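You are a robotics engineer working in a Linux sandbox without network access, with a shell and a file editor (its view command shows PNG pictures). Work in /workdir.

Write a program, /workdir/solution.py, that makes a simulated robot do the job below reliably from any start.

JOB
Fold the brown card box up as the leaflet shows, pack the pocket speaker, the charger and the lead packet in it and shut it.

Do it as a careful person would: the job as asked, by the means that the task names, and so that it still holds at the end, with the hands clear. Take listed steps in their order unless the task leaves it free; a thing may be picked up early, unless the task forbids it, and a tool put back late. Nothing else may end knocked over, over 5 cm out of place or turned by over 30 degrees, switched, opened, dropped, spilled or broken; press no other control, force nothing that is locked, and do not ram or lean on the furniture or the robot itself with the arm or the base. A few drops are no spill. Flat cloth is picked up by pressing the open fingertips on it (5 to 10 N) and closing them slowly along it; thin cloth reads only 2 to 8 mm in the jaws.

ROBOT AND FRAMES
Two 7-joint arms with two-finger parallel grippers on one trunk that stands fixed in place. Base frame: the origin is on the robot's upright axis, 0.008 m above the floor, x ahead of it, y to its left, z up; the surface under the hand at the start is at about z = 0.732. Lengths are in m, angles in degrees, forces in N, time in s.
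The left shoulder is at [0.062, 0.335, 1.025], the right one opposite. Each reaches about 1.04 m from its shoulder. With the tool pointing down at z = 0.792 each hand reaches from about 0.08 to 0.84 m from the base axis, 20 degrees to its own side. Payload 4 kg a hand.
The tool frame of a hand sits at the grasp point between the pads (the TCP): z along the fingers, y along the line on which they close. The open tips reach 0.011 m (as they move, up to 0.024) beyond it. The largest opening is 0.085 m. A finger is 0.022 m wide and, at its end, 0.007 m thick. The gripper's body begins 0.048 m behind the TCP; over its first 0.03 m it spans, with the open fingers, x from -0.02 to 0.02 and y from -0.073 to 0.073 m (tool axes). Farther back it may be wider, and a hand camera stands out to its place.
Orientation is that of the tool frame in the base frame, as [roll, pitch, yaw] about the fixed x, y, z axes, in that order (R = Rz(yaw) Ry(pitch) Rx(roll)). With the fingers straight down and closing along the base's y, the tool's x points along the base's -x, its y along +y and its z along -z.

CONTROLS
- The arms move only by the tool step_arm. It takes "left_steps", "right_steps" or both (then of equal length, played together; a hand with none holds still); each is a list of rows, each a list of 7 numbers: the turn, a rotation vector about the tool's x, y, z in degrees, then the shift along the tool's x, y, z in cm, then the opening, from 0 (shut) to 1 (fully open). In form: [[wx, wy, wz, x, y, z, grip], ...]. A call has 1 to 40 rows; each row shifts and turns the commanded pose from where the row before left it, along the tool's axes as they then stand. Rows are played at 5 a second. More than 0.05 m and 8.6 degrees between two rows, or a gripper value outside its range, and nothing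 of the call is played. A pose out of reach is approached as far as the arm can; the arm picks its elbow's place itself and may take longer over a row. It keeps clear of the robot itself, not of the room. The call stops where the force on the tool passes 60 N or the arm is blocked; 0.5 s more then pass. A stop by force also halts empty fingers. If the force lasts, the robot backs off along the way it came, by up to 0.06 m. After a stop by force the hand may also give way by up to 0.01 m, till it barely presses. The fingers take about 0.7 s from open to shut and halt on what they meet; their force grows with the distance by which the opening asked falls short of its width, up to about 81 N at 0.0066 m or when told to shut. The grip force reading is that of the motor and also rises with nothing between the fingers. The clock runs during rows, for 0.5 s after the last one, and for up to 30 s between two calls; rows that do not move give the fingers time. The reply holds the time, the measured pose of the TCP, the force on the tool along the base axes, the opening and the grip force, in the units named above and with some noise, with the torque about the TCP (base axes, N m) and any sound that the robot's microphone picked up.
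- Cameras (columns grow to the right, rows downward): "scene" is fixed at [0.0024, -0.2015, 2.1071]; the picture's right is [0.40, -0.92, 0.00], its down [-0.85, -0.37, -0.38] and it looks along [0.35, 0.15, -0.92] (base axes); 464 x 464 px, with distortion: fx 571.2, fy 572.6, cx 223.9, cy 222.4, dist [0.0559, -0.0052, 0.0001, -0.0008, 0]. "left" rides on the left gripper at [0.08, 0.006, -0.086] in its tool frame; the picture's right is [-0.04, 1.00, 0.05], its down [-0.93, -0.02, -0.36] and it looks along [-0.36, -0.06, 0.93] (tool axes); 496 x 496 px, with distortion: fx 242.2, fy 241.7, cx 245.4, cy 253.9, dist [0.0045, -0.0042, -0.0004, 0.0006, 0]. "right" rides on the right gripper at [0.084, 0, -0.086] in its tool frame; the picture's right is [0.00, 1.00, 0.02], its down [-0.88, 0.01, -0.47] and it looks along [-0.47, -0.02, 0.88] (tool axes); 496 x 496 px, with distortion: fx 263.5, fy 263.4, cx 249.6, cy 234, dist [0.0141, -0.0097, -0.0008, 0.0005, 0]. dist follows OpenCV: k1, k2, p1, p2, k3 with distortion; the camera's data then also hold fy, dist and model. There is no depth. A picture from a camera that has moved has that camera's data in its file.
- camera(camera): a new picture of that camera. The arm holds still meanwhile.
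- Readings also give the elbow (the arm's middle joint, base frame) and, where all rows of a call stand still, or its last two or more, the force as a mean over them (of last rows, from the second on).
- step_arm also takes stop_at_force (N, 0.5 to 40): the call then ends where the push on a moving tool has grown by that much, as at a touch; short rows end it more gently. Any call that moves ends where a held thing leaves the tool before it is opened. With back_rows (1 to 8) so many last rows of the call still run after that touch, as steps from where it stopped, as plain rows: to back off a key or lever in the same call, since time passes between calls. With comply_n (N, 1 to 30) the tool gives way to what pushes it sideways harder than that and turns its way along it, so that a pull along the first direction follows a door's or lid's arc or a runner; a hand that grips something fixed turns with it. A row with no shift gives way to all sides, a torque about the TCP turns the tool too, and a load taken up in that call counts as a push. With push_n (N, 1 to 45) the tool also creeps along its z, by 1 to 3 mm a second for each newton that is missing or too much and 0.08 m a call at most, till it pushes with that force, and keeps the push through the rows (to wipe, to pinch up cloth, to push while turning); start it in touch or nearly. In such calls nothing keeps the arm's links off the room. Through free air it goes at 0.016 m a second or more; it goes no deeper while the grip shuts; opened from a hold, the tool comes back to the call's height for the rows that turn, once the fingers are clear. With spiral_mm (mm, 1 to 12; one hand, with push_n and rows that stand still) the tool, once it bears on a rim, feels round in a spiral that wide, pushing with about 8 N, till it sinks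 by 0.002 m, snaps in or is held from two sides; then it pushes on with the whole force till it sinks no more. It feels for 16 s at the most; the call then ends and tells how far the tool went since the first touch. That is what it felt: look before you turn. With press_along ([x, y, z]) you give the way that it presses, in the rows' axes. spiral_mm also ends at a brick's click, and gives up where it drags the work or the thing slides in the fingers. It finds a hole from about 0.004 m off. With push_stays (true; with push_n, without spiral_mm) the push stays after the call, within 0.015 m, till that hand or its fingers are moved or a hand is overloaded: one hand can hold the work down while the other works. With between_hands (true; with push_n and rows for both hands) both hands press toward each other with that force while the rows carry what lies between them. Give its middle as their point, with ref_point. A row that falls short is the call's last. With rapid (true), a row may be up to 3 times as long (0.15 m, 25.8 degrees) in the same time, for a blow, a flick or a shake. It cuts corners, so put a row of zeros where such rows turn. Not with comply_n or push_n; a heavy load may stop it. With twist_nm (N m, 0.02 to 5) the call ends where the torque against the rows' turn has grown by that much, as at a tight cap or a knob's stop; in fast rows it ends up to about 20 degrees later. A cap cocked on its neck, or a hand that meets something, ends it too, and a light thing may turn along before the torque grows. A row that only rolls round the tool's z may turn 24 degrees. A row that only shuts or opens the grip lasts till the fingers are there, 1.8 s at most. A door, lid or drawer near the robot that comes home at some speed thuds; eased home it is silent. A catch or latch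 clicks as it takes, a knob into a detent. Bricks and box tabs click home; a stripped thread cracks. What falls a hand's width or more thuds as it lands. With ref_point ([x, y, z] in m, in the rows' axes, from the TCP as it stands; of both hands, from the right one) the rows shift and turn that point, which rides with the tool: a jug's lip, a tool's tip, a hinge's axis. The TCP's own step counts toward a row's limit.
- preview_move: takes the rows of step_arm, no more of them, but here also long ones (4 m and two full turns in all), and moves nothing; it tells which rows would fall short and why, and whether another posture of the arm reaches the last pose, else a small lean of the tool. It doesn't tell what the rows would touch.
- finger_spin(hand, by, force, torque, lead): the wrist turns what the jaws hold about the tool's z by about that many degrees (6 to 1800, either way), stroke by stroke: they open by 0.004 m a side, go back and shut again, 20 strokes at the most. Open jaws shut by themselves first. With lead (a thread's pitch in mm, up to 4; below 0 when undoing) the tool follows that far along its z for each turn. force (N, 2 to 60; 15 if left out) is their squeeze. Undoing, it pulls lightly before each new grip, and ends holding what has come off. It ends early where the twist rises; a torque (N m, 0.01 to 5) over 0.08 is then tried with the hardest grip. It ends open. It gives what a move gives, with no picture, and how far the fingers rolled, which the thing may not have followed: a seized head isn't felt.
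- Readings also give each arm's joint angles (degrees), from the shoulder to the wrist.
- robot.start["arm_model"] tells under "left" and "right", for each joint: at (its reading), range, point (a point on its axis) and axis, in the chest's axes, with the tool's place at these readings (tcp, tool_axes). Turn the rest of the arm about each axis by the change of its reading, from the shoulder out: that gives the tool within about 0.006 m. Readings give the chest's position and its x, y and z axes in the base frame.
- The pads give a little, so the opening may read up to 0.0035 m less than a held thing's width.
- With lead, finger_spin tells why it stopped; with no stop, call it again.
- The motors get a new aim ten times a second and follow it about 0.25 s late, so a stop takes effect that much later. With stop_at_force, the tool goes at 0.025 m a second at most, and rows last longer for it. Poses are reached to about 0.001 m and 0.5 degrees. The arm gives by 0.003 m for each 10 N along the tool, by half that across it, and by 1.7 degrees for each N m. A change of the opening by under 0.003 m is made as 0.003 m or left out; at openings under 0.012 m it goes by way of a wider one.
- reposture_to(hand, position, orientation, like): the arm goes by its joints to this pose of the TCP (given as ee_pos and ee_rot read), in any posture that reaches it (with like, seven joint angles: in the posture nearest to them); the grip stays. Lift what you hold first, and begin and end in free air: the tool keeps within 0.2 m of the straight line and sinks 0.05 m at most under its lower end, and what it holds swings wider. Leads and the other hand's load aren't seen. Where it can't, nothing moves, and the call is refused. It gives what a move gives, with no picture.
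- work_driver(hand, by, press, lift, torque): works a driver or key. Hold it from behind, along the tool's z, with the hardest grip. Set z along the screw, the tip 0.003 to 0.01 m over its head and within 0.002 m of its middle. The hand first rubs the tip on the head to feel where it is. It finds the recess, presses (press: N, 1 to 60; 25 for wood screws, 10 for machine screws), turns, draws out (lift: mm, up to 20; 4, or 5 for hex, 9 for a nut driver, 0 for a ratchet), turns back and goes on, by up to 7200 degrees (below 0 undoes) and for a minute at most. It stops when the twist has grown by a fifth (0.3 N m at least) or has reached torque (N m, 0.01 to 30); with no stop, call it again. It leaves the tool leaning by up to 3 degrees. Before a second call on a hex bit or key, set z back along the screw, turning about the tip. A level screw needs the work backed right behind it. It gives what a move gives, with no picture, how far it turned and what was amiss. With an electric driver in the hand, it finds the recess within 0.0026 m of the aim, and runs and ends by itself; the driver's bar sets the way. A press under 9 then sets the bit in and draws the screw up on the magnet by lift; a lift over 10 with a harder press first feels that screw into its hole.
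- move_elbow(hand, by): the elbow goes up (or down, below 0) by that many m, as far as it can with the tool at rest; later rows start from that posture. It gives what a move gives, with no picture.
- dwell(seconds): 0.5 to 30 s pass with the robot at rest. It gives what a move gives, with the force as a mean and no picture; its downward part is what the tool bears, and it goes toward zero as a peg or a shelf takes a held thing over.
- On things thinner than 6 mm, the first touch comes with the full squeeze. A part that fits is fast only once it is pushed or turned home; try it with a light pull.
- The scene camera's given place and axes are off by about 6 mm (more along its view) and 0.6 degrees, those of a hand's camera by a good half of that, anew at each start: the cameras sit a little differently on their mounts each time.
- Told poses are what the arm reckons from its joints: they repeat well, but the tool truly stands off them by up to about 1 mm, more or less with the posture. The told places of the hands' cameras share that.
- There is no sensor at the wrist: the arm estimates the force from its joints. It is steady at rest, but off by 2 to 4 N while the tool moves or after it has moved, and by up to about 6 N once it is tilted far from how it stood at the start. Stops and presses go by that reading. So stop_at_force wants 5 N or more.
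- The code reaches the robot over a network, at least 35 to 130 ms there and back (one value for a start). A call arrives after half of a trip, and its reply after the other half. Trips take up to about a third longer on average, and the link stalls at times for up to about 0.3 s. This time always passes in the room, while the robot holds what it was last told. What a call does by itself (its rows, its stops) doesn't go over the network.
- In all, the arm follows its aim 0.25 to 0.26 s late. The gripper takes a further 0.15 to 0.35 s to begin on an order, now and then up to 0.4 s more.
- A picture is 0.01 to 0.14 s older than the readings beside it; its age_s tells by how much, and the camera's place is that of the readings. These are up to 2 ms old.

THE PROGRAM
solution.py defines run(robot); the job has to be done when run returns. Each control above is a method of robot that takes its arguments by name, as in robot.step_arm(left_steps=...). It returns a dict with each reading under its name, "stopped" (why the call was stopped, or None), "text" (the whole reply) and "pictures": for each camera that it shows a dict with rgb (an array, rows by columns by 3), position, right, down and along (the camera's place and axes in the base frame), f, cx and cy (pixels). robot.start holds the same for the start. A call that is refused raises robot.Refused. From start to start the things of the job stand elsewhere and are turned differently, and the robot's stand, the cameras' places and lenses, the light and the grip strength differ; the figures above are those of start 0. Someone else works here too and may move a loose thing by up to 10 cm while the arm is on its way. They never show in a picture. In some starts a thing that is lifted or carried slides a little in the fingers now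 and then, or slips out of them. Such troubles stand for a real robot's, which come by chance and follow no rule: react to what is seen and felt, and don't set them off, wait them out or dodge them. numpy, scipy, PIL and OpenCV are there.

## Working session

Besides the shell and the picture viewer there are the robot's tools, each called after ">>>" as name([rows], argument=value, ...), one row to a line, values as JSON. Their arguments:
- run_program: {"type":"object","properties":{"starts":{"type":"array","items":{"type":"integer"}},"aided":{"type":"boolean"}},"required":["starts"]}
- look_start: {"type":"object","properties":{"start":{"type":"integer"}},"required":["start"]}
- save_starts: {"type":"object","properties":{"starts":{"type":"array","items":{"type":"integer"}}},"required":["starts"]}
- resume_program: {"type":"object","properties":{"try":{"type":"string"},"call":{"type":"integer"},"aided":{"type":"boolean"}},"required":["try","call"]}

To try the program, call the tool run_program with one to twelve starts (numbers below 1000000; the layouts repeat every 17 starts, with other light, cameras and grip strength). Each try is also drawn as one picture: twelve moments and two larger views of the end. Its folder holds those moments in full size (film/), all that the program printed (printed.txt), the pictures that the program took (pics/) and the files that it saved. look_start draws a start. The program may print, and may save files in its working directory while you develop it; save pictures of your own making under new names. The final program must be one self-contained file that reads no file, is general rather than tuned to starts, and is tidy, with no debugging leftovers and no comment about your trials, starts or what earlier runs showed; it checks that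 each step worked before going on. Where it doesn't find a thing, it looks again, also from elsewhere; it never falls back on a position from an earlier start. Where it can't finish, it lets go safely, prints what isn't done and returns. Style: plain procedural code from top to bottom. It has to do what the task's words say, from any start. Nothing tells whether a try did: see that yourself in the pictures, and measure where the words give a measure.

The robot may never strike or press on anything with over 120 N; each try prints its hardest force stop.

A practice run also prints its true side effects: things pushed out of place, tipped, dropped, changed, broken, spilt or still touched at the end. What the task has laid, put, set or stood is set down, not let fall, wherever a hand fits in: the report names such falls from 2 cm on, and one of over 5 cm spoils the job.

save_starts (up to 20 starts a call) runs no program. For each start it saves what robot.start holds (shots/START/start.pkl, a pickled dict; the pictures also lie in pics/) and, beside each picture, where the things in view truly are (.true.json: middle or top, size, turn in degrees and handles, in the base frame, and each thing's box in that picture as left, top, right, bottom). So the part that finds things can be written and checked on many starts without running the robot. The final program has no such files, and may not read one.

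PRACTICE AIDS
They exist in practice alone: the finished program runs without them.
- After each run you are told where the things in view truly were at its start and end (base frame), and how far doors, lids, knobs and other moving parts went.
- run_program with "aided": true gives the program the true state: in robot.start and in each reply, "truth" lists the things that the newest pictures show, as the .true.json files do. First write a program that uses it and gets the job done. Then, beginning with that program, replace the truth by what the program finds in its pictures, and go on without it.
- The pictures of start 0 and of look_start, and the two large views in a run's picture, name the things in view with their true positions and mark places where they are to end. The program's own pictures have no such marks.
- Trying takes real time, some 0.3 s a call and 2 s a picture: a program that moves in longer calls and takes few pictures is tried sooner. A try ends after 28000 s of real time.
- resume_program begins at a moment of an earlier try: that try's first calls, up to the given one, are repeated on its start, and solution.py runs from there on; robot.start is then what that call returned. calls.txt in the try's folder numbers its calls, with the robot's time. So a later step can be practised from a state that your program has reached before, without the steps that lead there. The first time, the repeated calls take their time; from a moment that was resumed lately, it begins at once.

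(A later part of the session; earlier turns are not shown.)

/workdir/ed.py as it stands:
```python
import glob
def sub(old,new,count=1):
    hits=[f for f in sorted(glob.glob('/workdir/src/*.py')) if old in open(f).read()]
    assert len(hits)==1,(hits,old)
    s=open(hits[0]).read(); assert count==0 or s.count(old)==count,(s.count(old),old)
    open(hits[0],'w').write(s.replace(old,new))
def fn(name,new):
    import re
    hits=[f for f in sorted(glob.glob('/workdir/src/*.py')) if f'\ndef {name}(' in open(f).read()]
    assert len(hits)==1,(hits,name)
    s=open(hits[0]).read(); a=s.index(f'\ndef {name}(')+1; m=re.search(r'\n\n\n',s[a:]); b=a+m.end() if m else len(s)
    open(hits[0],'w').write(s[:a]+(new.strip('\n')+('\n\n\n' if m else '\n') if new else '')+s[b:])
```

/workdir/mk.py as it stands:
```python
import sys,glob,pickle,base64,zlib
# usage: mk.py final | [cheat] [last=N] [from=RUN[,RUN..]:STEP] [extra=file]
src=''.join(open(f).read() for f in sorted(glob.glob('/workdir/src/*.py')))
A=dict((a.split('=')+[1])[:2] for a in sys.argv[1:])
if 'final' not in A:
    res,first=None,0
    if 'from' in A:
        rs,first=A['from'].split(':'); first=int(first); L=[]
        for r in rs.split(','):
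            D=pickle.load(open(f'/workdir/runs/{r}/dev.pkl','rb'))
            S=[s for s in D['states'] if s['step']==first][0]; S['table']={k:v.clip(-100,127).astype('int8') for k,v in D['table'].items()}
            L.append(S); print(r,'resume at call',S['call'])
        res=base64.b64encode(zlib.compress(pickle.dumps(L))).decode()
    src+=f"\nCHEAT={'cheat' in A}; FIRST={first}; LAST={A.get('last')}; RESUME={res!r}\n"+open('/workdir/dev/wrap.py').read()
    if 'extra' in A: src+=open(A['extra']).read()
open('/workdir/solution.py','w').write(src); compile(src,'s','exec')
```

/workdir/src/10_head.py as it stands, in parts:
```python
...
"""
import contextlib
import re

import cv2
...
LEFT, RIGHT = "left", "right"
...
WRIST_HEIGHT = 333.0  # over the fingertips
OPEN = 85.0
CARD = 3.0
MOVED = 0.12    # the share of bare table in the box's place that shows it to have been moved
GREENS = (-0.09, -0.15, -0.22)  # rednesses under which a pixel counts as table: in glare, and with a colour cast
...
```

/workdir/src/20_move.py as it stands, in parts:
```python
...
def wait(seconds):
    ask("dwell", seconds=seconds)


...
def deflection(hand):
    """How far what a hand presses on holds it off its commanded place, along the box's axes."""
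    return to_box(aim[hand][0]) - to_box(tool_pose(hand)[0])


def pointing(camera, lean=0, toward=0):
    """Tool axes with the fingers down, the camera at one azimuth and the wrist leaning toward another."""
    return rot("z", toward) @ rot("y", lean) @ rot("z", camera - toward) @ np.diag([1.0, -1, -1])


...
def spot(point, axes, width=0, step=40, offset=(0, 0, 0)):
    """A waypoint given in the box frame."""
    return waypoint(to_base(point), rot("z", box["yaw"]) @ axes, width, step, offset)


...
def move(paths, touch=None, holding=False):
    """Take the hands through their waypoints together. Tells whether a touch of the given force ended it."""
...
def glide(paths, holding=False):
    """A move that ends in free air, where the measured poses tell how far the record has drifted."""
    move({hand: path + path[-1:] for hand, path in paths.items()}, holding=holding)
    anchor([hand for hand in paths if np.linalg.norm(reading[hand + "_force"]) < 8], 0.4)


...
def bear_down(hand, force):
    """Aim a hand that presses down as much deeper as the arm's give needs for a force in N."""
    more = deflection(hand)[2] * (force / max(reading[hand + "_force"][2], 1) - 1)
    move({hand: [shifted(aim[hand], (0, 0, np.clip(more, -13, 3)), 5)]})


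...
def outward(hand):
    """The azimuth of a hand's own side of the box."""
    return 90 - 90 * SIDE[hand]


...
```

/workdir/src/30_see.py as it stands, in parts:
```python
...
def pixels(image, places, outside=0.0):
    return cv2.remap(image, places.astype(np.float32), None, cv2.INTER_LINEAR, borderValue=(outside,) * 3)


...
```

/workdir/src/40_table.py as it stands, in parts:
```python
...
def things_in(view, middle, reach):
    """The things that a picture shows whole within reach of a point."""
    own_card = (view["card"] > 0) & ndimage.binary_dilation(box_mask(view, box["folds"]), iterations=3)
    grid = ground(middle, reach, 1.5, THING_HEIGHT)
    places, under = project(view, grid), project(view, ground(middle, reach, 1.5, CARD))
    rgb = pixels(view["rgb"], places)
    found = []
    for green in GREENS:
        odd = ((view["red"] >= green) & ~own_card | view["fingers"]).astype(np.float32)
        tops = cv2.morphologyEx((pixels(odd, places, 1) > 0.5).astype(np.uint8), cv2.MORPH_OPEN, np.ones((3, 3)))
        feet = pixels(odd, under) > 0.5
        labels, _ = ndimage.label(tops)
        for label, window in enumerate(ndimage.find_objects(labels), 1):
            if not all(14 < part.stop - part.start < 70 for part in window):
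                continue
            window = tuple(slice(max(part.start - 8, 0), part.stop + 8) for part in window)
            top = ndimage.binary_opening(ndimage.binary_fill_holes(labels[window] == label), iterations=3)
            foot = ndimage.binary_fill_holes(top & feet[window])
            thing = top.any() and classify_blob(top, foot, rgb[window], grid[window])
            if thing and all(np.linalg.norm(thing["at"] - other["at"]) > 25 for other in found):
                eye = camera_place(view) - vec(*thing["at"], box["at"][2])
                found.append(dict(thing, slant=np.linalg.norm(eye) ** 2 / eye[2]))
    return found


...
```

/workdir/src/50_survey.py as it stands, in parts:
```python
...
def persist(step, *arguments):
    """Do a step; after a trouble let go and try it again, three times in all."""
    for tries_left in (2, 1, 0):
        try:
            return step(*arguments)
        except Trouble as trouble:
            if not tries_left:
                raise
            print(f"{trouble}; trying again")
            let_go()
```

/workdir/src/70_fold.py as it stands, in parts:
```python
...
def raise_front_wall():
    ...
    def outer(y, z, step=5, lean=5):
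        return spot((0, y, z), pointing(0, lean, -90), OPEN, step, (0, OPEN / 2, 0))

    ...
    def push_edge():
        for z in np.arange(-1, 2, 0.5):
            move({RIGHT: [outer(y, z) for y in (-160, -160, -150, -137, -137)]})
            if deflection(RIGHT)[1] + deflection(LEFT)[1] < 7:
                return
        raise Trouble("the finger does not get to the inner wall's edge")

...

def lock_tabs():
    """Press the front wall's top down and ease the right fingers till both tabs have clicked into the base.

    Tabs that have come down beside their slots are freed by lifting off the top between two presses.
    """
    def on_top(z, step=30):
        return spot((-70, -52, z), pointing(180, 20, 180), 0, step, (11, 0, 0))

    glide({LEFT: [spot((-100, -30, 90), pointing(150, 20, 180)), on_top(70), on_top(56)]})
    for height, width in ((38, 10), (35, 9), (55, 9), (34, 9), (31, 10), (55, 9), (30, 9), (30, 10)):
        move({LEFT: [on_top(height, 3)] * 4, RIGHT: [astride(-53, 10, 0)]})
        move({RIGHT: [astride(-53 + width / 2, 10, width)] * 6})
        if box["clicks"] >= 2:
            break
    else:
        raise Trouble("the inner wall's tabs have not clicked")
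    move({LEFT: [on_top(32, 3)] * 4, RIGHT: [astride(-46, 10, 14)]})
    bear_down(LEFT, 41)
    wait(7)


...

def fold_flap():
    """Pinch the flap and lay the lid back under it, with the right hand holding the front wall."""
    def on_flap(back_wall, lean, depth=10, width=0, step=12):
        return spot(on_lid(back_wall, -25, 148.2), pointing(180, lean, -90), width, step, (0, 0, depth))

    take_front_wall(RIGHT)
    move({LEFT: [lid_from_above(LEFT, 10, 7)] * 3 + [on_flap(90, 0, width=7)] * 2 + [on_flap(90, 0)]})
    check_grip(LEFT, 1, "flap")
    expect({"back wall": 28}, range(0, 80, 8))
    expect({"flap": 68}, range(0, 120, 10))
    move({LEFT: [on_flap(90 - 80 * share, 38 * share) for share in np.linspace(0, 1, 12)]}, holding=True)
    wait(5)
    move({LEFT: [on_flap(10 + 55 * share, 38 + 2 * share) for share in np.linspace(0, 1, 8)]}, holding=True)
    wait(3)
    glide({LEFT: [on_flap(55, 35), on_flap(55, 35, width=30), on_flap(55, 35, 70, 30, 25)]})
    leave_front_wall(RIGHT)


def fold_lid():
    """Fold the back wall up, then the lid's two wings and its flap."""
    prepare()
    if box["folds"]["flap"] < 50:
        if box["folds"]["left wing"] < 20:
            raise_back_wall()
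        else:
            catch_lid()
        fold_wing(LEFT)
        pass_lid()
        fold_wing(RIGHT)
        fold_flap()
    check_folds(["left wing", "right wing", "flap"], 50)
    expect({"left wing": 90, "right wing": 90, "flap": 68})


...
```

```bash
cd /workdir && cat > tmp/e.py <<'EOF'
from ed import *
sub('''        for z in np.arange(-1, 2, 0.5):
            move({RIGHT: [outer(y, z) for y in (-160, -160, -150, -137, -137)]})
            if deflection(RIGHT)[1] + deflection(LEFT)[1] < 7:
                return
''','''        for start, z in ((-157, -1), (-154, -0.6), (-154, -0.2), (-154, 0.2), (-154, 0.6), (-154, 1)):
            move({RIGHT: [outer(start, 8)] + [outer(y, z) for y in (start, start, -150, -137, -137)]})
            if deflection(RIGHT)[1] + deflection(LEFT)[1] < 7:
                return
            move({RIGHT: [outer(-163, z), outer(-163, z), outer(-163, 8)]})
''')
EOF
PYTHONPATH=. python3 tmp/e.py; ls runs/081_start143 runs/072_start123; grep -h 'push_edge' runs/081*/printed.txt | cut -c1-150 | sed 's/ | .*//' | head -40; grep -v set_jaws runs/081_start143/printed.txt | cut -c1-140 | sed -n 14,75p
```

```text
runs/072_start123:
calls.txt
dev.pkl
film
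film.png
pics
printed.txt
solution.py

runs/081_start143:
calls.txt
dev.pkl
film
film.png
pics
printed.txt
solution.py
. 146 268 push_edge:1205 R[-1 -104 3] e[1 10 -0] F[2 -10 5] w85.0/1
. 150 280 push_edge:1205 R[-1 -102 3] e[1 7 -1] F[2 -8 4] w85.0/1
. 180 318 push_edge:1205 R[1 -102 3] e[-1 8 -1] F[1 -14 5] w85.0/1
. 184 330 push_edge:1205 R[0 -99 4] e[-0 4 -1] F[2 -9 5] w85.0/0
. 184 310 push_edge:1205 R[-0 -103 3] e[0 8 -1] F[1 -12 5] w85.0/0
. 188 321 push_edge:1205 R[-1 -100 4] e[1 5 -1] F[2 -9 4] w85.0/0
. 184 333 push_edge:1205 R[1 -101 3] e[-1 6 -1] F[3 -9 6] w85.0/2
. 188 344 push_edge:1205 R[-0 -99 4] e[0 4 -1] F[2 -8 5] w85.0/2
. 172 306 push_edge:1205 R[-1 -102 4] e[1 8 -1] F[2 -10 2] w85.0/0
. 176 318 push_edge:1205 R[0 -98 4] e[-0 3 -1] F[2 -5 2] w85.0/0
. 156 286 push_edge:1205 R[1 -101 1] e[-1 6 1] F[1 -11 1] w85.0/0 L[-89 19 21] e[2 -6 -1] F[-2 10 2] w3.2/41
. 160 297 push_edge:1205 R[-0 -99 3] e[0 4 -1] F[0 -7 4] w85.0/0
. 227 394 push_edge:1205 R[-0 -119 2] e[0 24 0] F[5 -34 7] w85.0/1
. 228 396 push_edge:1205 R[-1 -119 3] e[1 24 1] F[5 -33 6] w85.0/0
. 229 400 push_edge:1205 R[-1 -119 3] e[1 24 1] F[4 -33 5] w85.0/0
. 230 402 push_edge:1205 R[-1 -119 3] e[1 24 1] F[4 -34 4] w85.0/1
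. 231 406 push_edge:1205 R[-1 -119 3] e[1 24 2] F[3 -33 3] w85.0/1
. 232 408 push_edge:1205 R[-1 -119 3] e[1 24 2] F[3 -34 2] w85.0/1
. 244 429 push_edge:1205 R[-0 -119 2] e[0 24 1] F[4 -34 10] w85.0/1
. 245 432 push_edge:1205 R[-0 -119 2] e[0 24 1] F[5 -33 7] w85.0/1
. 246 435 push_edge:1205 R[-0 -119 2] e[0 24 1] F[4 -33 6] w85.0/1
. 247 438 push_edge:1205 R[-0 -119 2] e[0 24 2] F[5 -33 5] w85.0/0
. 248 441 push_edge:1205 R[-0 -119 2] e[0 24 2] F[3 -32 2] w85.0/1
. 249 444 push_edge:1205 R[-0 -119 2] e[0 24 3] F[3 -32 2] w85.0/0
. 261 465 push_edge:1205 R[-1 -119 2] e[1 24 0] F[3 -32 7] w85.0/1
. 262 468 push_edge:1205 R[-1 -119 2] e[1 24 1] F[3 -33 6] w85.0/1
. 263 471 push_edge:1205 R[-1 -119 2] e[1 24 1] F[3 -33 5] w85.0/1
. 264 474 push_edge:1205 R[-1 -119 2] e[1 24 2] F[4 -32 4] w85.0/1
. 265 477 push_edge:1205 R[-1 -119 2] e[1 24 2] F[3 -32 4] w85.0/0
. 266 480 push_edge:1205 R[-1 -119 2] e[1 24 3] F[3 -32 1] w85.0/1
. 196 379 push_edge:1205 R[-0 -105 2] e[0 10 1] F[3 -14 0] w85.0/0
. 197 382 push_edge:1205 R[-0 -104 3] e[0 9 1] F[3 -10 -0] w85.0/0
. 201 394 push_edge:1205 R[-0 -103 3] e[0 8 -0] F[1 -11 2] w85.0/0
. 202 397 push_edge:1205 R[-0 -99 4] e[0 5 -1] F[2 -7 2] w85.0/0
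. 125 256 push_edge:1205 R[-1 -103 4] e[1 8 -1] F[2 -11 4] w85.0/1
. 129 268 push_edge:1205 R[-1 -100 4] e[1 6 -1] F[2 -8 4] w85.0/1
. 170 295 push_edge:1205 R[-2 -109 2] e[2 14 0] F[1 -17 2] w85.0/0
. 171 298 push_edge:1205 R[-1 -107 3] e[1 12 0] F[3 -13 3] w85.0/0
. 172 301 push_edge:1205 R[-1 -103 4] e[1 8 0] F[2 -10 2] w85.0/1
. 176 313 push_edge:1205 R[-0 -99 4] e[0 5 -1] F[3 -7 4] w85.0/0
. 20 42 look_at_box:841 L[106 4 190] e[0 0 -0] F[-1 2 -1] w85.0/0 R[-108 57 190] e[1 -0 -0] F[-0 -1 -0] w85.0/0 |  err[0.2 -1.0 0.6 0.1] t0
LOC 22 [0.82] 415 137 104 err[0.2 -1.2 0.6 0.1] t0  0.1s
THG 22 | cha 248 334 35x47 e 1.4 -1.2 l-2.9 a-1
. 23 46 hover_over:924 R[-517 145 335] e[-0 -2 -0] F[1 0 0] w85.0/0 |  err[0.2 -1.2 0.6 0.1] t0
. 24 49 hover_over:928 L[275 -116 150] e[0 0 0] F[-2 2 -1] w85.0/0 |  err[0.2 -1.2 0.6 0.1] t0
THG 25 | lea 462 434 38x65 e 0.4 -0.7 l0.9 a0
. 26 50 hover_over:928 L[277 -117 55] e[0 -0 -0] F[-4 3 -1] w85.0/0 |  err[0.2 -1.2 0.6 0.1] t0
THG 27 | lea 464 434 36x63 e 1.9 -0.6 l-0.9 a1
. 28 52 pick_up:964 L[277 -119 32] e[0 0 -0] F[-2 3 -0] w76.3/0 |  err[0.2 -1.2 0.6 0.1] t0
. 29 53 pick_up:965 L[277 -119 10] e[0 0 -0] F[-1 1 0] w76.3/0 |  err[0.2 -1.2 0.6 0.1] t0
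. 47 73 pick_up:969 L[277 -119 39] e[0 -0 -1] F[-0 -1 -2] w64.1/3 |  err[0.2 -1.2 0.6 0.1] t0
. 48 74 park:996 L[326 -132 39] e[-0 -0 0] F[-4 0 -2] w64.1/3 |  err[0.2 -1.2 0.6 0.1] t0
. 49 76 set_down:983 L[326 -133 8] e[0 0 -1] F[-2 -0 -2] w64.1/3 |  err[0.2 -1.2 0.6 0.1] t0
. 50 79 set_down:989 L[326 -133 101] e[0 0 -1] F[-3 3 -2] w72.7/0 |  err[0.2 -1.2 0.6 0.1] t0
THG 51 | lea 464 484 37x64 e 1.3 -1.1 l0.2 a0
. 52 80 raise_hands:336 L[326 -133 190] e[0 -0 -1] F[-1 2 -3] w72.4/0 |  err[0.2 -1.2 0.6 0.1] t0
. 53 81 hover_over:924 R[-516 144 335] e[-1 -0 0] F[1 0 -0] w85.0/0 |  err[0.2 -1.2 0.6 0.1] t0
. 54 84 hover_over:928 L[231 114 150] e[0 -0 -0] F[-1 1 -1] w83.5/0 |  err[0.2 -1.2 0.6 0.1] t0
THG 55 | cha 248 335 35x49 e 0.6 -0.2 l-1.3 a0
. 56 85 hover_over:928 L[233 115 54] e[0 0 0] F[-1 0 -1] w83.5/0 |  err[0.2 -1.2 0.6 0.1] t0
THG 57 | cha 248 335 34x48 e 1.4 0.1 l-1.7 a-2
. 58 86 pick_up:964 L[233 114 33] e[-0 -0 -1] F[-1 2 -2] w61.6/0 |  err[0.2 -1.2 0.6 0.1] t0
. 59 88 pick_up:965 L[233 114 10] e[0 -0 0] F[-1 2 0] w61.6/0 |  err[0.2 -1.2 0.6 0.1] t0
>> 65 ['stopped in row 4 (left hand): the held thing left the tool; the commanded pose is now the measured one']
. 65 95 pick_up:969 L[233 114 39] e[0 0 0] F[-2 3 -1] w51.1/2 |  err[0.2 -1.2 0.6 0.1] t0
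the arm stopped: stopped in row 4 (left hand): the held thing left the tool; the commanded pose is now the measured one; trying again
. 66 98 let_go:347 L[228 100 102] e[0 -1 -0] F[0 1 -0] w71.6/0 R[-517 144 395] e[0 0 0] F[-1 -1 -1] w85.0/0 |  err[0.2 -1.2 0.6 0.1] t0
. 67 99 raise_hands:336 L[228 99 189] e[1 0 0] F[-3 2 -2] w71.6/0 |  err[0.2 -1.2 0.6 0.1] t0
. 68 103 look_at_box:841 L[107 3 189] e[0 0 1] F[-1 3 -2] w85.0/0 R[-106 57 189] e[-0 -0 1] F[-0 1 1] w85.0/0 |  err[0.2 -1.2 0.6 0.1] t0
LOC 70 [0.82] 415 136 104 err[0.2 -1.3 0.6 0.1] t0  0.1s
THG 70 | cha 245 335 35x47 e 1.0 -0.6 l-3.0 a-1
. 71 106 hover_over:924 R[-518 143 335] e[1 0 0] F[1 -1 0] w85.0/0 |  err[0.2 -1.3 0.6 0.1] t0
. 72 108 hover_over:928 L[234 117 149] e[0 -0 1] F[-2 4 1] w85.0/0 |  err[0.2 -1.3 0.6 0.1] t0
THG 73 | cha 244 337 35x49 e 0.3 0.5 l-1.3 a1
. 74 110 hover_over:928 L[236 118 55] e[-1 -0 0] F[1 -0 -1] w85.0/0 |  err[0.2 -1.3 0.6 0.1] t0
THG 75
. 76 112 raise_hands:336 L[235 117 301] e[1 0 -1] F[-0 1 -2] w85.0/0 |  err[0.2 -1.3 0.6 0.1] t0
. 77 114 overview:781 L[63 -93 321] e[0 0 -1] F[-1 2 -1] w85.0/0 R[-365 12 321] e[0 0 -1] F[-2 -0 -0] w85.0/0 |  err[0.2 -1.3 0.6 0.1] t0
. 80 118 overview:783 L[143 -103 320] e[0 -0 0] F[-3 1 0] w85.0/0 R[-440 42 320] e[0 0 -0] F[2 -0 1] w85.0/0 |  err[0.2 -1.3 0.6 0.1] t0
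THG 82 | poc 463 -225 59x59 e 1.1 -3.7 l0.9 a0 | lea 464 481 40x66 e 0.6 -3.7 l1.9 a0
. 83 121 overview:781 L[-46 -159 320] e[-0 0 -0] F[-0 1 -2] w85.0/0 R[-298 -96 320] e[-0 -0 -0] F[-1 1 -1] w85.0/0 |  err[0.2 -1.3 0.6 0.1] 
. 86 124 overview:783 L[77 6 321] e[0 -0 -1] F[-3 -1 -1] w85.0/0 R[-331 108 320] e[1 -1 0] F[1 -0 -0] w85.0/0 |  err[0.2 -1.3 0.6 0.1] t0
THG 88 | poc 463 -224 58x58 e 0.9 -3.4 l-0.0 a0 | cha 238 277 36x46 e 0.1 -1.2 l-3.8 a0 | lea 462 481 39x66 e -0.9 -4.3 l2.4 a1
. 89 128 hover_over:924 R[-518 144 335] e[1 -1 0] F[1 -1 0] w85.0/0 |  err[0.2 -1.3 0.6 0.1] t0
. 90 132 hover_over:928 L[179 137 131] e[0 1 -1] F[-1 0 -1] w85.0/0 |  err[0.2 -1.3 0.6 0.1] t0
THG 91
. 92 134 raise_hands:336 L[179 138 300] e[-1 -1 -0] F[-3 1 -2] w85.0/0 |  err[0.2 -1.3 0.6 0.1] t0
. 93 136 overview:781 L[63 -93 320] e[-0 0 -0] F[-1 1 -1] w85.0/0 R[-364 12 320] e[-0 0 -0] F[-0 0 -0] w85.0/0 |  err[0.2 -1.3 0.6 0.1] t0
. 96 140 overview:783 L[143 -103 321] e[-0 -0 -1] F[-3 0 -0] w85.0/0 R[-439 42 320] e[0 -0 -0] F[1 0 0] w85.0/0 |  err[0.2 -1.3 0.6 0.1] t0
THG 98 | poc 463 -224 59x59 e 1.3 -3.0 l0.7 a0 | lea 463 481 41x66 e 0.1 -3.8 l2.3 a-1
. 99 143 overview:781 L[-46 -159 321] e[0 -0 -1] F[-1 3 -3] w85.0/0 R[-299 -97 320] e[1 0 -0] F[-1 0 -1] w85.0/0 |  err[0.2 -1.3 0.6 0.1] t0
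. 102 147 overview:783 L[78 6 320] e[-0 0 -0] F[-3 0 -3] w85.0/0 R[-331 107 320] e[1 0 0] F[1 -1 -1] w85.0/0 |  err[0.2 -1.3 0.6 0.1] t0
THG 104 | poc 463 -225 58x58 e 1.2 -3.5 l-0.1 a0 | cha 239 277 36x46 e 0.7 -1.3 l-4.1 a1 | lea 462 481 39x67 e -1.3 -3.6 l2.6 a0
. 105 150 hover_over:924 R[-517 143 335] e[0 0 -0] F[0 -2 -0] w85.0/0 |  err[0.2 -1.3 0.6 0.1] t0
. 106 154 hover_over:928 L[179 137 185] e[-0 0 0] F[-1 3 -0] w85.0/0 |  err[0.2 -1.3 0.6 0.1] t0
THG 107
. 108 156 raise_hands:336 L[179 137 300] e[-0 -0 -0] F[-0 2 -2] w85.0/0 |  err[0.2 -1.3 0.6 0.1] t0
. 109 158 overview:781 L[62 -94 320] e[1 1 -0] F[-1 2 0] w85.0/0 R[-364 12 320] e[0 0 0] F[-1 1 0] w85.0/0 |  err[0.2 -1.3 0.6 0.1] t0
. 112 161 overview:783 L[143 -102 320] e[-0 -1 -0] F[-2 2 -0] w85.0/0 R[-439 42 321] e[0 -1 -1] F[1 -1 -0] w85.0/0 |  err[0.2 -1.3 0.6 0.1] 
THG 114 | poc 463 -225 59x59 e 1.4 -3.5 l0.8 a0 | lea 463 481 40x67 e 0.4 -3.7 l3.2 a0
. 115 165 overview:781 L[-46 -158 320] e[0 -1 -0] F[-1 1 -3] w85.0/0 R[-298 -96 319] e[-0 0 1] F[-2 -1 -1] w85.0/0 |  err[0.2 -1.3 0.6 0.1] 
. 118 168 overview:783 L[78 6 320] e[-0 0 -0] F[-2 2 -3] w85.0/0 R[-331 108 320] e[1 -0 -0] F[2 -1 -0] w85.0/0 |  err[0.2 -1.3 0.6 0.1] t0
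```

```bash
cd /workdir && sed -i 's/deflection(LEFT)\[1\] < 7:/deflection(LEFT)[1] < 9:/' src/70_fold.py && cat tmp/v.py | head -30; grep -n THG runs/081_start143/printed.txt | cut -c1-100 | sed -n 8,60p | awk '{print $2, $3, $4, $5,$6,$7}' | tr '\n' ';'; python3 tmp/v.py 081_start143:75,91,107
```

```text
exec(open('/workdir/dev/off.py').read())
ims=[]
for a in sys.argv[1:]:
    run,cs=a.split(':'); D=load(run+'*')
    for c in cs.split(','):
        p=[p for p in D['pics'] if p['call']==int(c)][0]; restore(p); ims.append(draw(view_of(p),440))
show(ims,min(3,len(ims)))
70 | cha 245 335 35x47;73 | cha 244 337 35x49;75     ;82 | poc 463 -225 59x59;88 | poc 463 -224 58x58;91     ;98 | poc 463 -224 59x59;104 | poc 463 -225 58x58;107     ;114 | poc 463 -225 59x59;120 | poc 463 -224 58x58;123     ;130 | poc 463 -225 59x59;136 | poc 463 -224 58x58;139     ;146 | poc 464 -224 59x59;152 | poc 463 -224 58x58;155     ;159 | cha 238 278 34x48;162     ;169 | poc 464 -225 59x59;175 | poc 463 -224 58x58;178     ;185 | poc 463 -224 59x59;191 | poc 463 -224 58x58;194     ;201 | poc 463 -224 59x59;207 | poc 463 -225 58x58;210     ;217 | poc 463 -225 59x59;223 | poc 463 -224 58x58;226     ;233 | poc 464 -224 59x59;239 | poc 463 -224 58x58;242     ;
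```

View /workdir/tmp/b.png

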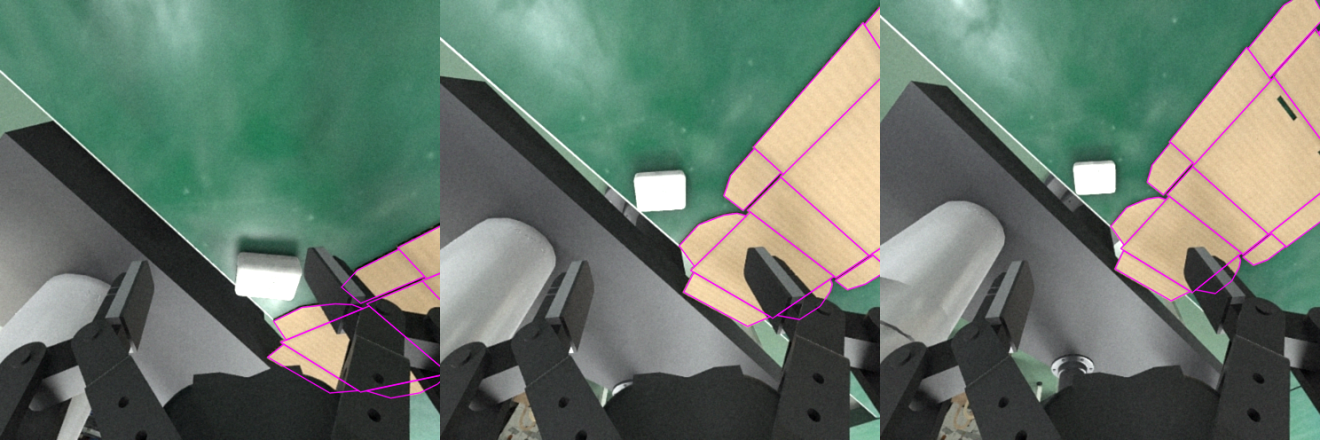

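```bash
cd /workdir && cat tmp/reg.py; grep 'set_jaws' runs/081_start143/printed.txt | cut -c1-80 | tail -7; python3 tmp/reg.py 081_start143 081_start147 072_start128 | tail -30
```

```text
exec(open('dev/off.py').read())
from multiprocessing import Pool
from collections import Counter
import os
cv2.setNumThreads(1)
CAST=float(os.environ.get('CAST',0))
def job(run):
    D=load(run); C=Counter(); bad=[]; S0=D['states'][1]; miss=[]; E=[]
    for p in D['pics'][:125]:
        if not p['tag'].startswith(('overview','hover','look_at','survey')) or p['step']>10: continue
        restore(p)
        if p['step']==0: restore(dict(state=S0))
        if eyes[p['hand']]['gain'] is not None: eyes[p['hand']]['gain']=eyes[p['hand']]['gain']*np.float32([1+CAST,1,1-CAST])
        v=view_of(p); hov=p['tag'].startswith('hover'); got=set()
        for t in things_in(v,*((p['tool'][0],170) if hov else (MAP_MIDDLE,600))):
            T=p['truth'].get(t['name']); ok=T and np.linalg.norm(t['at']-np.array(T['centre'][:2])*1000)<15
            if ok and t['name'] in got: continue
            C[t['name'][:3],bool(ok)]+=1
            if ok:
                got.add(t['name'])
                if hov and p['tool'][0][2]-box['at'][2]<80 and np.linalg.norm(t['at']-p['tool'][0][:2])<20: E.append((np.linalg.norm(t['at']-np.array(T['centre'][:2])*1000),t['length']-max(T['size'][:2])*1000))
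            else: bad.append((run[:3]+run[9:],p['call'],t['name'][:3],*t['at'].round(),round(t['width']),round(t['length'])))
        for n in THINGS:
            T=p['truth'].get(n)
            if hov and T and n not in got and np.linalg.norm(np.array(T['centre'][:2])*1000-p['tool'][0][:2])<20: miss.append(f"{run[9:]}:{p['call']}{n[:3]}")
    return C,bad,miss,E
runs=[r.split('/')[-1] for pre in sys.argv[1:] for r in sorted(glob.glob(f'runs/{pre}*'))]
with Pool(2) as P: R=P.map(job,runs)
print(sorted(sum((r[0] for r in R),Counter()).items())); print(*[' '.join(map(str,b)) for r in R for b in r[1][:2]][:24],sep='; '); print('miss',sum(len(r[2]) for r in R),[m for r in R for m in r[2][:2]][:30])
E=np.array([e for r in R for e in r[3]]); print('pos',np.percentile(E[:,0],[50,95,100]),'len',np.percentile(E[:,1],[0,5,50,95,100]))
. 45 70 set_jaws:310 L[277 -119 8] e[0 0 -0] F[-1 1 0] w68.4/0 |  err[0.2 -1.2 0
. 46 72 set_jaws:310 L[277 -119 7] e[0 0 -0] F[-1 1 0] w64.1/2 |  err[0.2 -1.2 0
. 60 89 set_jaws:310 L[233 114 9] e[0 -0 0] F[-1 3 0] w55.4/0 |  err[0.2 -1.2 0.
. 61 90 set_jaws:310 L[233 114 10] e[-0 0 -0] F[-1 3 0] w59.8/0 |  err[0.2 -1.2 
. 62 91 set_jaws:310 L[233 114 8] e[-0 0 -0] F[-1 3 -0] w52.6/0 |  err[0.2 -1.2 
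. 63 92 set_jaws:310 L[233 114 9] e[-0 0 -0] F[-1 3 -0] w56.5/0 |  err[0.2 -1.2 
. 64 94 set_jaws:310 L[233 114 8] e[-0 0 -0] F[-1 3 -0] w51.5/20 |  err[0.2 -1.2
[(('cha', False), 52), (('cha', True), 31), (('lea', False), 35), (('lea', True), 50), (('poc', False), 33), (('poc', True), 82)]
072128 5 lea 472.0 225.0 35 59; 072128 5 poc 702.0 225.0 51 51
miss 11 ['143:91cha', '143:107cha']
pos [0.82 1.87 1.94] len [-2.16 -1.87 -0.72  1.8   2.17]
```

```bash
cd /workdir && python3 tmp/reg.py 081 066 | tail -5; cat > tmp/e.py <<'EOF'
from ed import *
sub('''    """The things that a picture shows whole within reach of a point."""
''','''    """The things that a picture shows whole within reach of a point, cut loose from what they touch at a corner."""
''')
sub('''    for green in GREENS:
        odd =''','''    for neck, green in itertools.product((3, 15), GREENS):
        odd =''')
sub('''        tops = cv2.morphologyEx((pixels(odd, places, 1) > 0.5).astype(np.uint8), cv2.MORPH_OPEN, np.ones((3, 3)))
''','''        tops = cv2.morphologyEx((pixels(odd, places, 1) > 0.5).astype(np.uint8), cv2.MORPH_OPEN,
                                cv2.getStructuringElement(cv2.MORPH_ELLIPSE, (neck, neck)))
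''')
sub('import contextlib\n','import contextlib\nimport itertools\n')
sub('itertools.product((3, 15)','itertools.product((5, 15)')
EOF
PYTHONPATH=. python3 tmp/e.py; time python3 tmp/reg.py 081 066 | tail -5
```

```text
[(('cha', True), 492), (('lea', True), 411), (('poc', True), 612)]

miss 11 ['143:91cha', '143:107cha']
pos [2.02 3.88 4.75] len [-2.4  -1.88 -0.3   4.16  5.71]
[(('cha', True), 536), (('lea', False), 1), (('lea', True), 423), (('poc', True), 613)]
06679 295 lea 436.0 184.0 46 73
miss 0 []
pos [2.02 3.85 4.64] len [-2.4  -1.88 -0.32  4.16  5.75]
real	1m39.219s
user	2m53.344s
sys	0m10.600s
```

```bash
cd /workdir && cat > tmp/e.py <<'EOF'
from ed import *
sub('try it again, three times in all."""\n    for tries_left in (2, 1, 0):','try it again, a few times."""\n    for tries_left in reversed(range(TRIES)):')
sub('OPEN = 85.0\n','TRIES = 6\nOPEN = 85.0\n')
EOF
PYTHONPATH=. python3 tmp/e.py; python3 tmp/v.py 066_start79:295; python3 mk.py from=081_start145:6 last=7
```

```text
081_start145 resume at call 217
```

View /workdir/tmp/b.png

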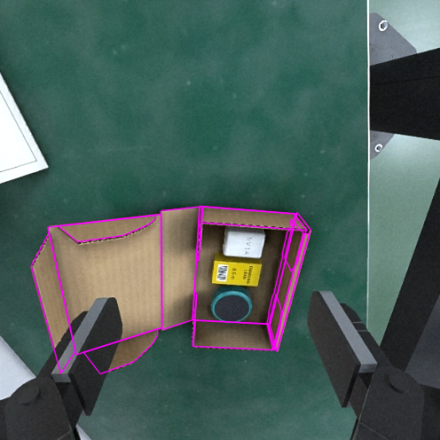

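>>> resume_program(try="081_start145", call=217, aided=true)

```text
start 145: the program ran to its end; ended at 482 s after 41 calls; force stops 0; side effects: none; picture: runs/082_start145/film.png
truly, at the start (base frame, m): brown card box middle [0.514, 0.035, 0.751], turned 69.0 degrees; pocket speaker middle [0.702, 0.226, 0.76], turned 81.0 degrees; brown card box inside top [0.513, 0.035, 0.753], turned 69.0 degrees; charger middle [0.362, -0.129, 0.759], turned 53.0 degrees; lead packet middle [0.47, 0.225, 0.759], turned -51.0 degrees; brown card box left side middle [0.475, -0.067, 0.751], turned to 0.0 degrees (shut 90.0, open 0.0); brown card box left back ear middle [0.401, -0.038, 0.751], turned to 0.0 degrees (shut 90.0, open 0.0); brown card box left front ear middle [0.551, -0.097, 0.751], turned to -0.0 degrees (shut 90.0, open 0.0); brown card box left lid wing middle [0.334, 0.0, 0.751], turned to 0.0 degrees (shut 90.0, open 0.0); brown card box right back ear middle [0.481, 0.165, 0.751], turned to 0.0 degrees (shut 90.0, open 0.0); brown card box right lid wing middle [0.405, 0.183, 0.751], turned to 0.0 degrees (shut 90.0, open 0.0); brown card box back wall middle [0.441, 0.064, 0.751], turned to -0.0 degrees (shut 90.0, open 0.0); brown card box front wall middle [0.588, 0.006, 0.751], turned to -0.0 degrees (shut 90.0, open 0.0); brown card box right side middle [0.554, 0.136, 0.751], turned to 0.0 degrees (shut 90.0, open 0.0); brown card box wall top middle [0.612, -0.004, 0.751], turned to -0.0 degrees (shut 90.0, open 0.0); brown card box inner wall middle [0.636, -0.013, 0.751], turned to 0.0 degrees (shut 90.0, open 0.0)
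truly, at the end (base frame, m): brown card box middle [0.463, 0.09, 0.751], turned -87.0 degrees; pocket speaker middle [0.715, 0.259, 0.76], turned 81.0 degrees; brown card box inside top [0.465, 0.09, 0.753], turned -87.0 degrees; charger middle [0.385, -0.224, 0.759], turned 53.0 degrees; lead packet middle [0.439, 0.332, 0.759], turned -51.0 degrees; brown card box right side middle [0.468, 0.003, 0.774], turned to 89.4 degrees (shut 90.0, open 0.0); brown card box left side middle [0.458, 0.177, 0.774], turned to 89.4 degrees (shut 90.0, open 0.0); brown card box left back ear middle [0.513, 0.154, 0.774], turned to 89.5 degrees (shut 90.0, open 0.0); brown card box right back ear middle [0.52, 0.032, 0.774], turned to 88.4 degrees (shut 90.0, open 0.0); brown card box wall top middle [0.41, 0.087, 0.796], turned to 89.4 degrees (shut 90.0, open 0.0); brown card box inner wall middle [0.414, 0.087, 0.774], turned to 89.7 degrees (shut 90.0, open 0.0); brown card box front wall middle [0.406, 0.087, 0.774], turned to 89.3 degrees (shut 90.0, open 0.0); brown card box back wall middle [0.542, 0.094, 0.751], turned to -0.0 degrees (shut 90.0, open 0.0); brown card box left lid wing middle [0.613, 0.197, 0.751], turned to 0.1 degrees (shut 90.0, open 0.0); brown card box right lid wing middle [0.624, 0.001, 0.751], turned to 0.0 degrees (shut 90.0, open 0.0); brown card box lid middle [0.616, 0.099, 0.751], turned to 0.0 degrees (shut 90.0, open 0.0)
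truly, parts that move: brown card box left side turns from 90 (shut) to 0 (open) degrees: 0 at the start, 0 to 135.7 on the way, 89.4 at the end; brown card box left back ear turns from 90 (shut) to 0 (open) degrees: 0 at the start, -2.7 to 153.2 on the way, 89.5 at the end; brown card box left front ear turns from 90 (shut) to 0 (open) degrees: -0 at the start, -2.7 to 155.2 on the way, 89.6 at the end; brown card box left lid wing turns from 90 (shut) to 0 (open) degrees: 0 at the start, 0 to 0.1 on the way, 0.1 at the end; brown card box right back ear turns from 90 (shut) to 0 (open) degrees: 0 at the start, -1.6 to 150.6 on the way, 88.4 at the end; brown card box right lid wing turns from 90 (shut) to 0 (open) degrees: 0 at the start, 0 to 0 on the way, 0 at the end; brown card box back wall turns from 90 (shut) to 0 (open) degrees: -0 at the start, -0.2 to 0.1 on the way, -0 at the end; brown card box front wall turns from 90 (shut) to 0 (open) degrees: -0 at the start, -0 to 90.8 on the way, 89.3 at the end
```

```bash
cd /workdir && cat tmp/w.py tmp/w2.py | head -40; python3 tmp/w.py 081; for s in 151 136; do echo $s; python3 tmp/w2.py 081_start$s; done
```

```text
import glob,re,sys
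for pre in sys.argv[1:]:
  for f in sorted(glob.glob(f'runs/{pre}*/printed.txt')):
    s=f.split('/')[1][9:]; t0=None
    for l in open(f):
        m=re.search(r'^\. \d+ (\d+) (raise_front|roll_inner|fold_inner|lock_tabs|fold_front|bear_)',l)
        w=re.search(r'WT(-?\d+)',l); i=re.search(r'IW(-?\d+)',l)
        if m and w and i and int(w[1])+int(i[1])>60:
            t0=t0 or int(m[1]); F=re.search(r' L\[\S+ (\S+) (\S+)\].*?F\[\S+ \S+ (\S+)\]',l)
            s+=f" {int(m[1])-t0}s:{w[1]}/{i[1]}"+(f"(y{F[1]},F{F[3]})" if m[2] in('lock_tabs','bear_') and F and int(F[3])>8 else '')
    print(s)
import glob,re,sys
for pre in sys.argv[1:]:
  for f in sorted(glob.glob(f'runs/{pre}*/printed.txt')):
    s=f.split('/')[1][9:]; on=False; last=None
    for l in open(f):
        on|='click' in l
        m=re.search(r'^\. \d+ (\d+) (\w+)',l); w=re.search(r'WT(-?\d+)',l)
        if on and m and w and (last is None or abs(int(w[1])-last)>1): last=int(w[1]); s+=f" {m[2][:11]}:{w[1]}"
    print(s)
136 0s:29/49 3s:27/60 23s:47/48 27s:53/49 31s:60/51 34s:97/57 36s:72/108 40s:72/108 44s:72/108 46s:73/108(y-51,F30) 48s:85/94(y-50,F27) 49s:88/91(y-50,F42) 50s:89/90(y-50,F41) 61s:89/90
138 0s:26/48 3s:26/59 23s:48/47 27s:56/47 31s:61/46 34s:98/54 41s:72/108 45s:72/108 49s:72/108 51s:74/106(y-51,F25) 53s:85/94(y-50,F23) 55s:89/90(y-50,F33) 56s:90/89(y-50,F42) 67s:93/86
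139 0s:18/60 4s:16/70 24s:20/79 27s:16/92 31s:15/98 34s:30/111 37s:57/122 41s:59/120 44s:60/120 46s:61/118(y-51,F34) 48s:70/108(y-50,F32) 50s:76/104(y-50,F39) 52s:89/92(y-49,F36) 53s:91/89(y-49,F41) 54s:92/88(y-49,F41) 65s:92/87
140 0s:30/38 3s:36/39 23s:67/28 26s:82/21 30s:90/19 34s:97/58 41s:73/108 45s:73/108 48s:73/107 51s:80/100(y-51,F21) 53s:82/98(y-50,F19) 54s:92/87(y-50,F28) 55s:94/85(y-50,F42) 66s:94/85
142 0s:29/45 3s:27/64 24s:49/46 28s:67/42 32s:76/37 35s:98/59 43s:71/109 46s:71/109 49s:72/109 52s:74/107(y-51,F29) 54s:88/92(y-50,F25) 55s:91/88(y-50,F38) 56s:93/86(y-50,F41) 66s:94/85
143
144 0s:30/42 3s:34/50 23s:60/34 27s:74/30 31s:80/27 34s:98/54 37s:71/109 40s:71/109 44s:71/109 46s:71/109(y-51,F24) 49s:85/94(y-50,F21) 51s:90/89(y-50,F31) 52s:92/87(y-50,F40) 63s:94/86
145
146 0s:16/48 14s:18/55 18s:16/70 38s:36/64 42s:40/69 46s:39/74 49s:43/107 52s:60/120 56s:60/119 59s:60/119 62s:61/119(y-51,F29) 64s:70/108(y-50,F27) 66s:70/108(y-50,F34) 69s:70/108(y-50,F34) 71s:71/110 74s:64/113 77s:65/114(y-52,F37) 78s:79/101(y-51,F33) 80s:81/100(y-50,F39) 82s:84/96(y-50,F38) 83s:84/95(y-50,F36) 84s:86/94(y-50,F41) 95s:88/91
147 0s:32/39 4s:39/42 24s:65/27 27s:79/22 32s:88/20 35s:98/56 37s:72/108 41s:72/108 45s:72/108 47s:72/108(y-51,F31) 49s:89/90(y-51,F27) 51s:91/88(y-50,F41) 52s:92/87(y-50,F40) 62s:94/85
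149 0s:40/34 3s:54/35 23s:67/24 26s:84/16 30s:92/16 33s:98/53 40s:72/108 44s:72/108 48s:72/108 50s:81/100(y-51,F26) 52s:86/94(y-50,F27) 53s:94/85(y-50,F40) 54s:94/85(y-50,F40) 64s:94/85
151 0s:22/57 4s:17/74 24s:31/67 27s:33/72 32s:30/82 35s:31/122 37s:57/122 41s:58/121 45s:59/121 47s:59/120(y-51,F30) 49s:80/99(y-50,F23) 51s:85/94(y-49,F35) 52s:90/90(y-49,F40) 62s:91/88
151
151 lock_tabs:80 lock_tabs:85 bear_down:90 take_front_:88 fold_flap:86 fold_flap:82 fold_flap:80
136
136 lock_tabs:85 lock_tabs:88 fold_flap:86 leave_front:84
```

```bash
cd /workdir && python3 tmp/w2.py 081; grep 'take_front\|fold_flap\|leave_front' runs/081_start151/printed.txt | cut -c1-175
```

```text
136 lock_tabs:85 lock_tabs:88 fold_flap:86 leave_front:84
138 lock_tabs:85 lock_tabs:89 fold_front_:93 raise_back_:91 leave_front:89
139 lock_tabs:89 lock_tabs:91 leave_front:88
140 lock_tabs:80 lock_tabs:82 lock_tabs:92 bear_down:94 raise_back_:92
142 lock_tabs:88 lock_tabs:91 bear_down:93 fold_flap:89 leave_front:86
143
144 lock_tabs:85 lock_tabs:90 bear_down:92 fold_front_:94 raise_back_:92 leave_front:90
145
146 lock_tabs:81 lock_tabs:84 bear_down:86 fold_front_:88 raise_back_:86
147 lock_tabs:89 lock_tabs:91 fold_front_:94 raise_back_:92 leave_front:90
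149 lock_tabs:81 lock_tabs:86 lock_tabs:94 raise_back_:92 leave_front:90
151 lock_tabs:80 lock_tabs:85 bear_down:90 take_front_:88 fold_flap:86 fold_flap:82 fold_flap:80
. 254 494 take_front_wall:1354 R[44 -59 18] e[1 0 0] F[1 -1 0] w40.5/0 | FW89 WT89 IW90 BW81 LID8 RS90 RFE90 RBE89 RW94 LS90 LFE90 LBE90 LW92 err[-0.6 -7.4 1.6 0.2] t1
. 255 496 take_front_wall:1355 R[45 -56 18] e[-0 1 -1] F[1 -1 2] w9.7/40 | FW90 WT88 IW92 BW81 LID4 RS90 RFE90 RBE89 RW94 LS90 LFE90 LBE90 LW92 err[-1.3 -2.4 0.6 0.2] t1
. 257 498 take_front_wall:1357 R[45 -55 18] e[0 0 -6] F[4 -3 10] w9.7/40 | FW90 WT88 IW92 BW81 LID3 RS90 RFE90 RBE89 RW94 LS90 LFE90 LBE90 LW92 err[-1.3 -1.4 0.6 0.2] t1
. 258 501 fold_flap:1441 L[-25 57 160] e[0 -1 -0] F[-0 -1 0] w2.9/35 R[43 -53 19] e[2 -2 -6] F[1 -1 11] w9.7/40 | FW90 WT88 IW92 BW81 LID6 FLA-2 RS90 RFE90 RBE89 RW94 LS90 LFE
. 260 508 fold_flap:1445 L[-25 197 35] e[-0 -1 0] F[1 -2 -2] w2.9/35 | FW90 WT86 IW94 BW81 FLA118 RS90 RFE90 RBE89 RW94 LS90 LFE90 LBE90 LW92 err[-3.2 0.7 0.6 0.2] t0
. 262 517 fold_flap:1447 L[-25 112 144] e[0 1 -0] F[4 -2 -3] w2.9/34 R[43 -53 18] e[2 -2 -5] F[-1 -1 12] w9.7/39 | FW90 WT82 IW98 BW81 LID4 FLA63 RS90 RFE90 RBE89 RW94 LS90 LF
. 264 523 fold_flap:1449 L[-25 101 181] e[-0 0 -0] F[1 -3 -3] w29.9/0 | FW90 WT80 IW100 BW28 LID5 FLA68 RS90 RFE90 RBE89 RW94 LS90 LFE90 LBE90 LW92 err[-2.2 0.7 0.6 0.2] t0
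. 265 525 leave_front_wall:1361 R[45 -54 101] e[0 -0 -1] F[1 -1 0] w36.3/0 | FW90 WT79 IW100 BW28 FLA68 RS90 RFE90 RBE89 RW94 LS90 LFE90 LBE90 LW92 err[-2.2 -0.3 0.6 0.2] t0
```

```bash
cd /workdir && cat > tmp/e.py <<'EOF'
from ed import *
sub('''def lock_tabs():''','''def on_wall_top(hand, x, z, step=30):
    return spot((x, -52, z), pointing(outward(hand), 20, outward(hand)), 0, step, (11, 0, 0))


def lock_tabs():''')
sub('''        return spot((-70, -52, z), pointing(180, 20, 180), 0, step, (11, 0, 0))
''','''        return on_wall_top(LEFT, -70, z, step)
''')
sub('''def fold_lid():''','''def seat_inner_wall():
    """Press the front wall's top down once more, since a hold on that wall draws the inner wall up a little."""
    glide({RIGHT: [on_wall_top(RIGHT, 40, 70), on_wall_top(RIGHT, 40, 56, 7)]})
    move({RIGHT: [on_wall_top(RIGHT, 40, 35, 3)]})
    bear_down(RIGHT, 36)
    wait(6)
    glide({RIGHT: [on_wall_top(RIGHT, 40, 56, 4), on_wall_top(RIGHT, 40, 100)]})


def fold_lid():''')
sub('''        fold_flap()
''','''        fold_flap()
        seat_inner_wall()
''')
EOF
PYTHONPATH=. python3 tmp/e.py; python3 mk.py from=081_start151,081_start140:7
```

```text
081_start151 resume at call 213
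081_start140 resume at call 213
```

```bash
cd /workdir; python3 mk.py
```

```text
(no output)
```

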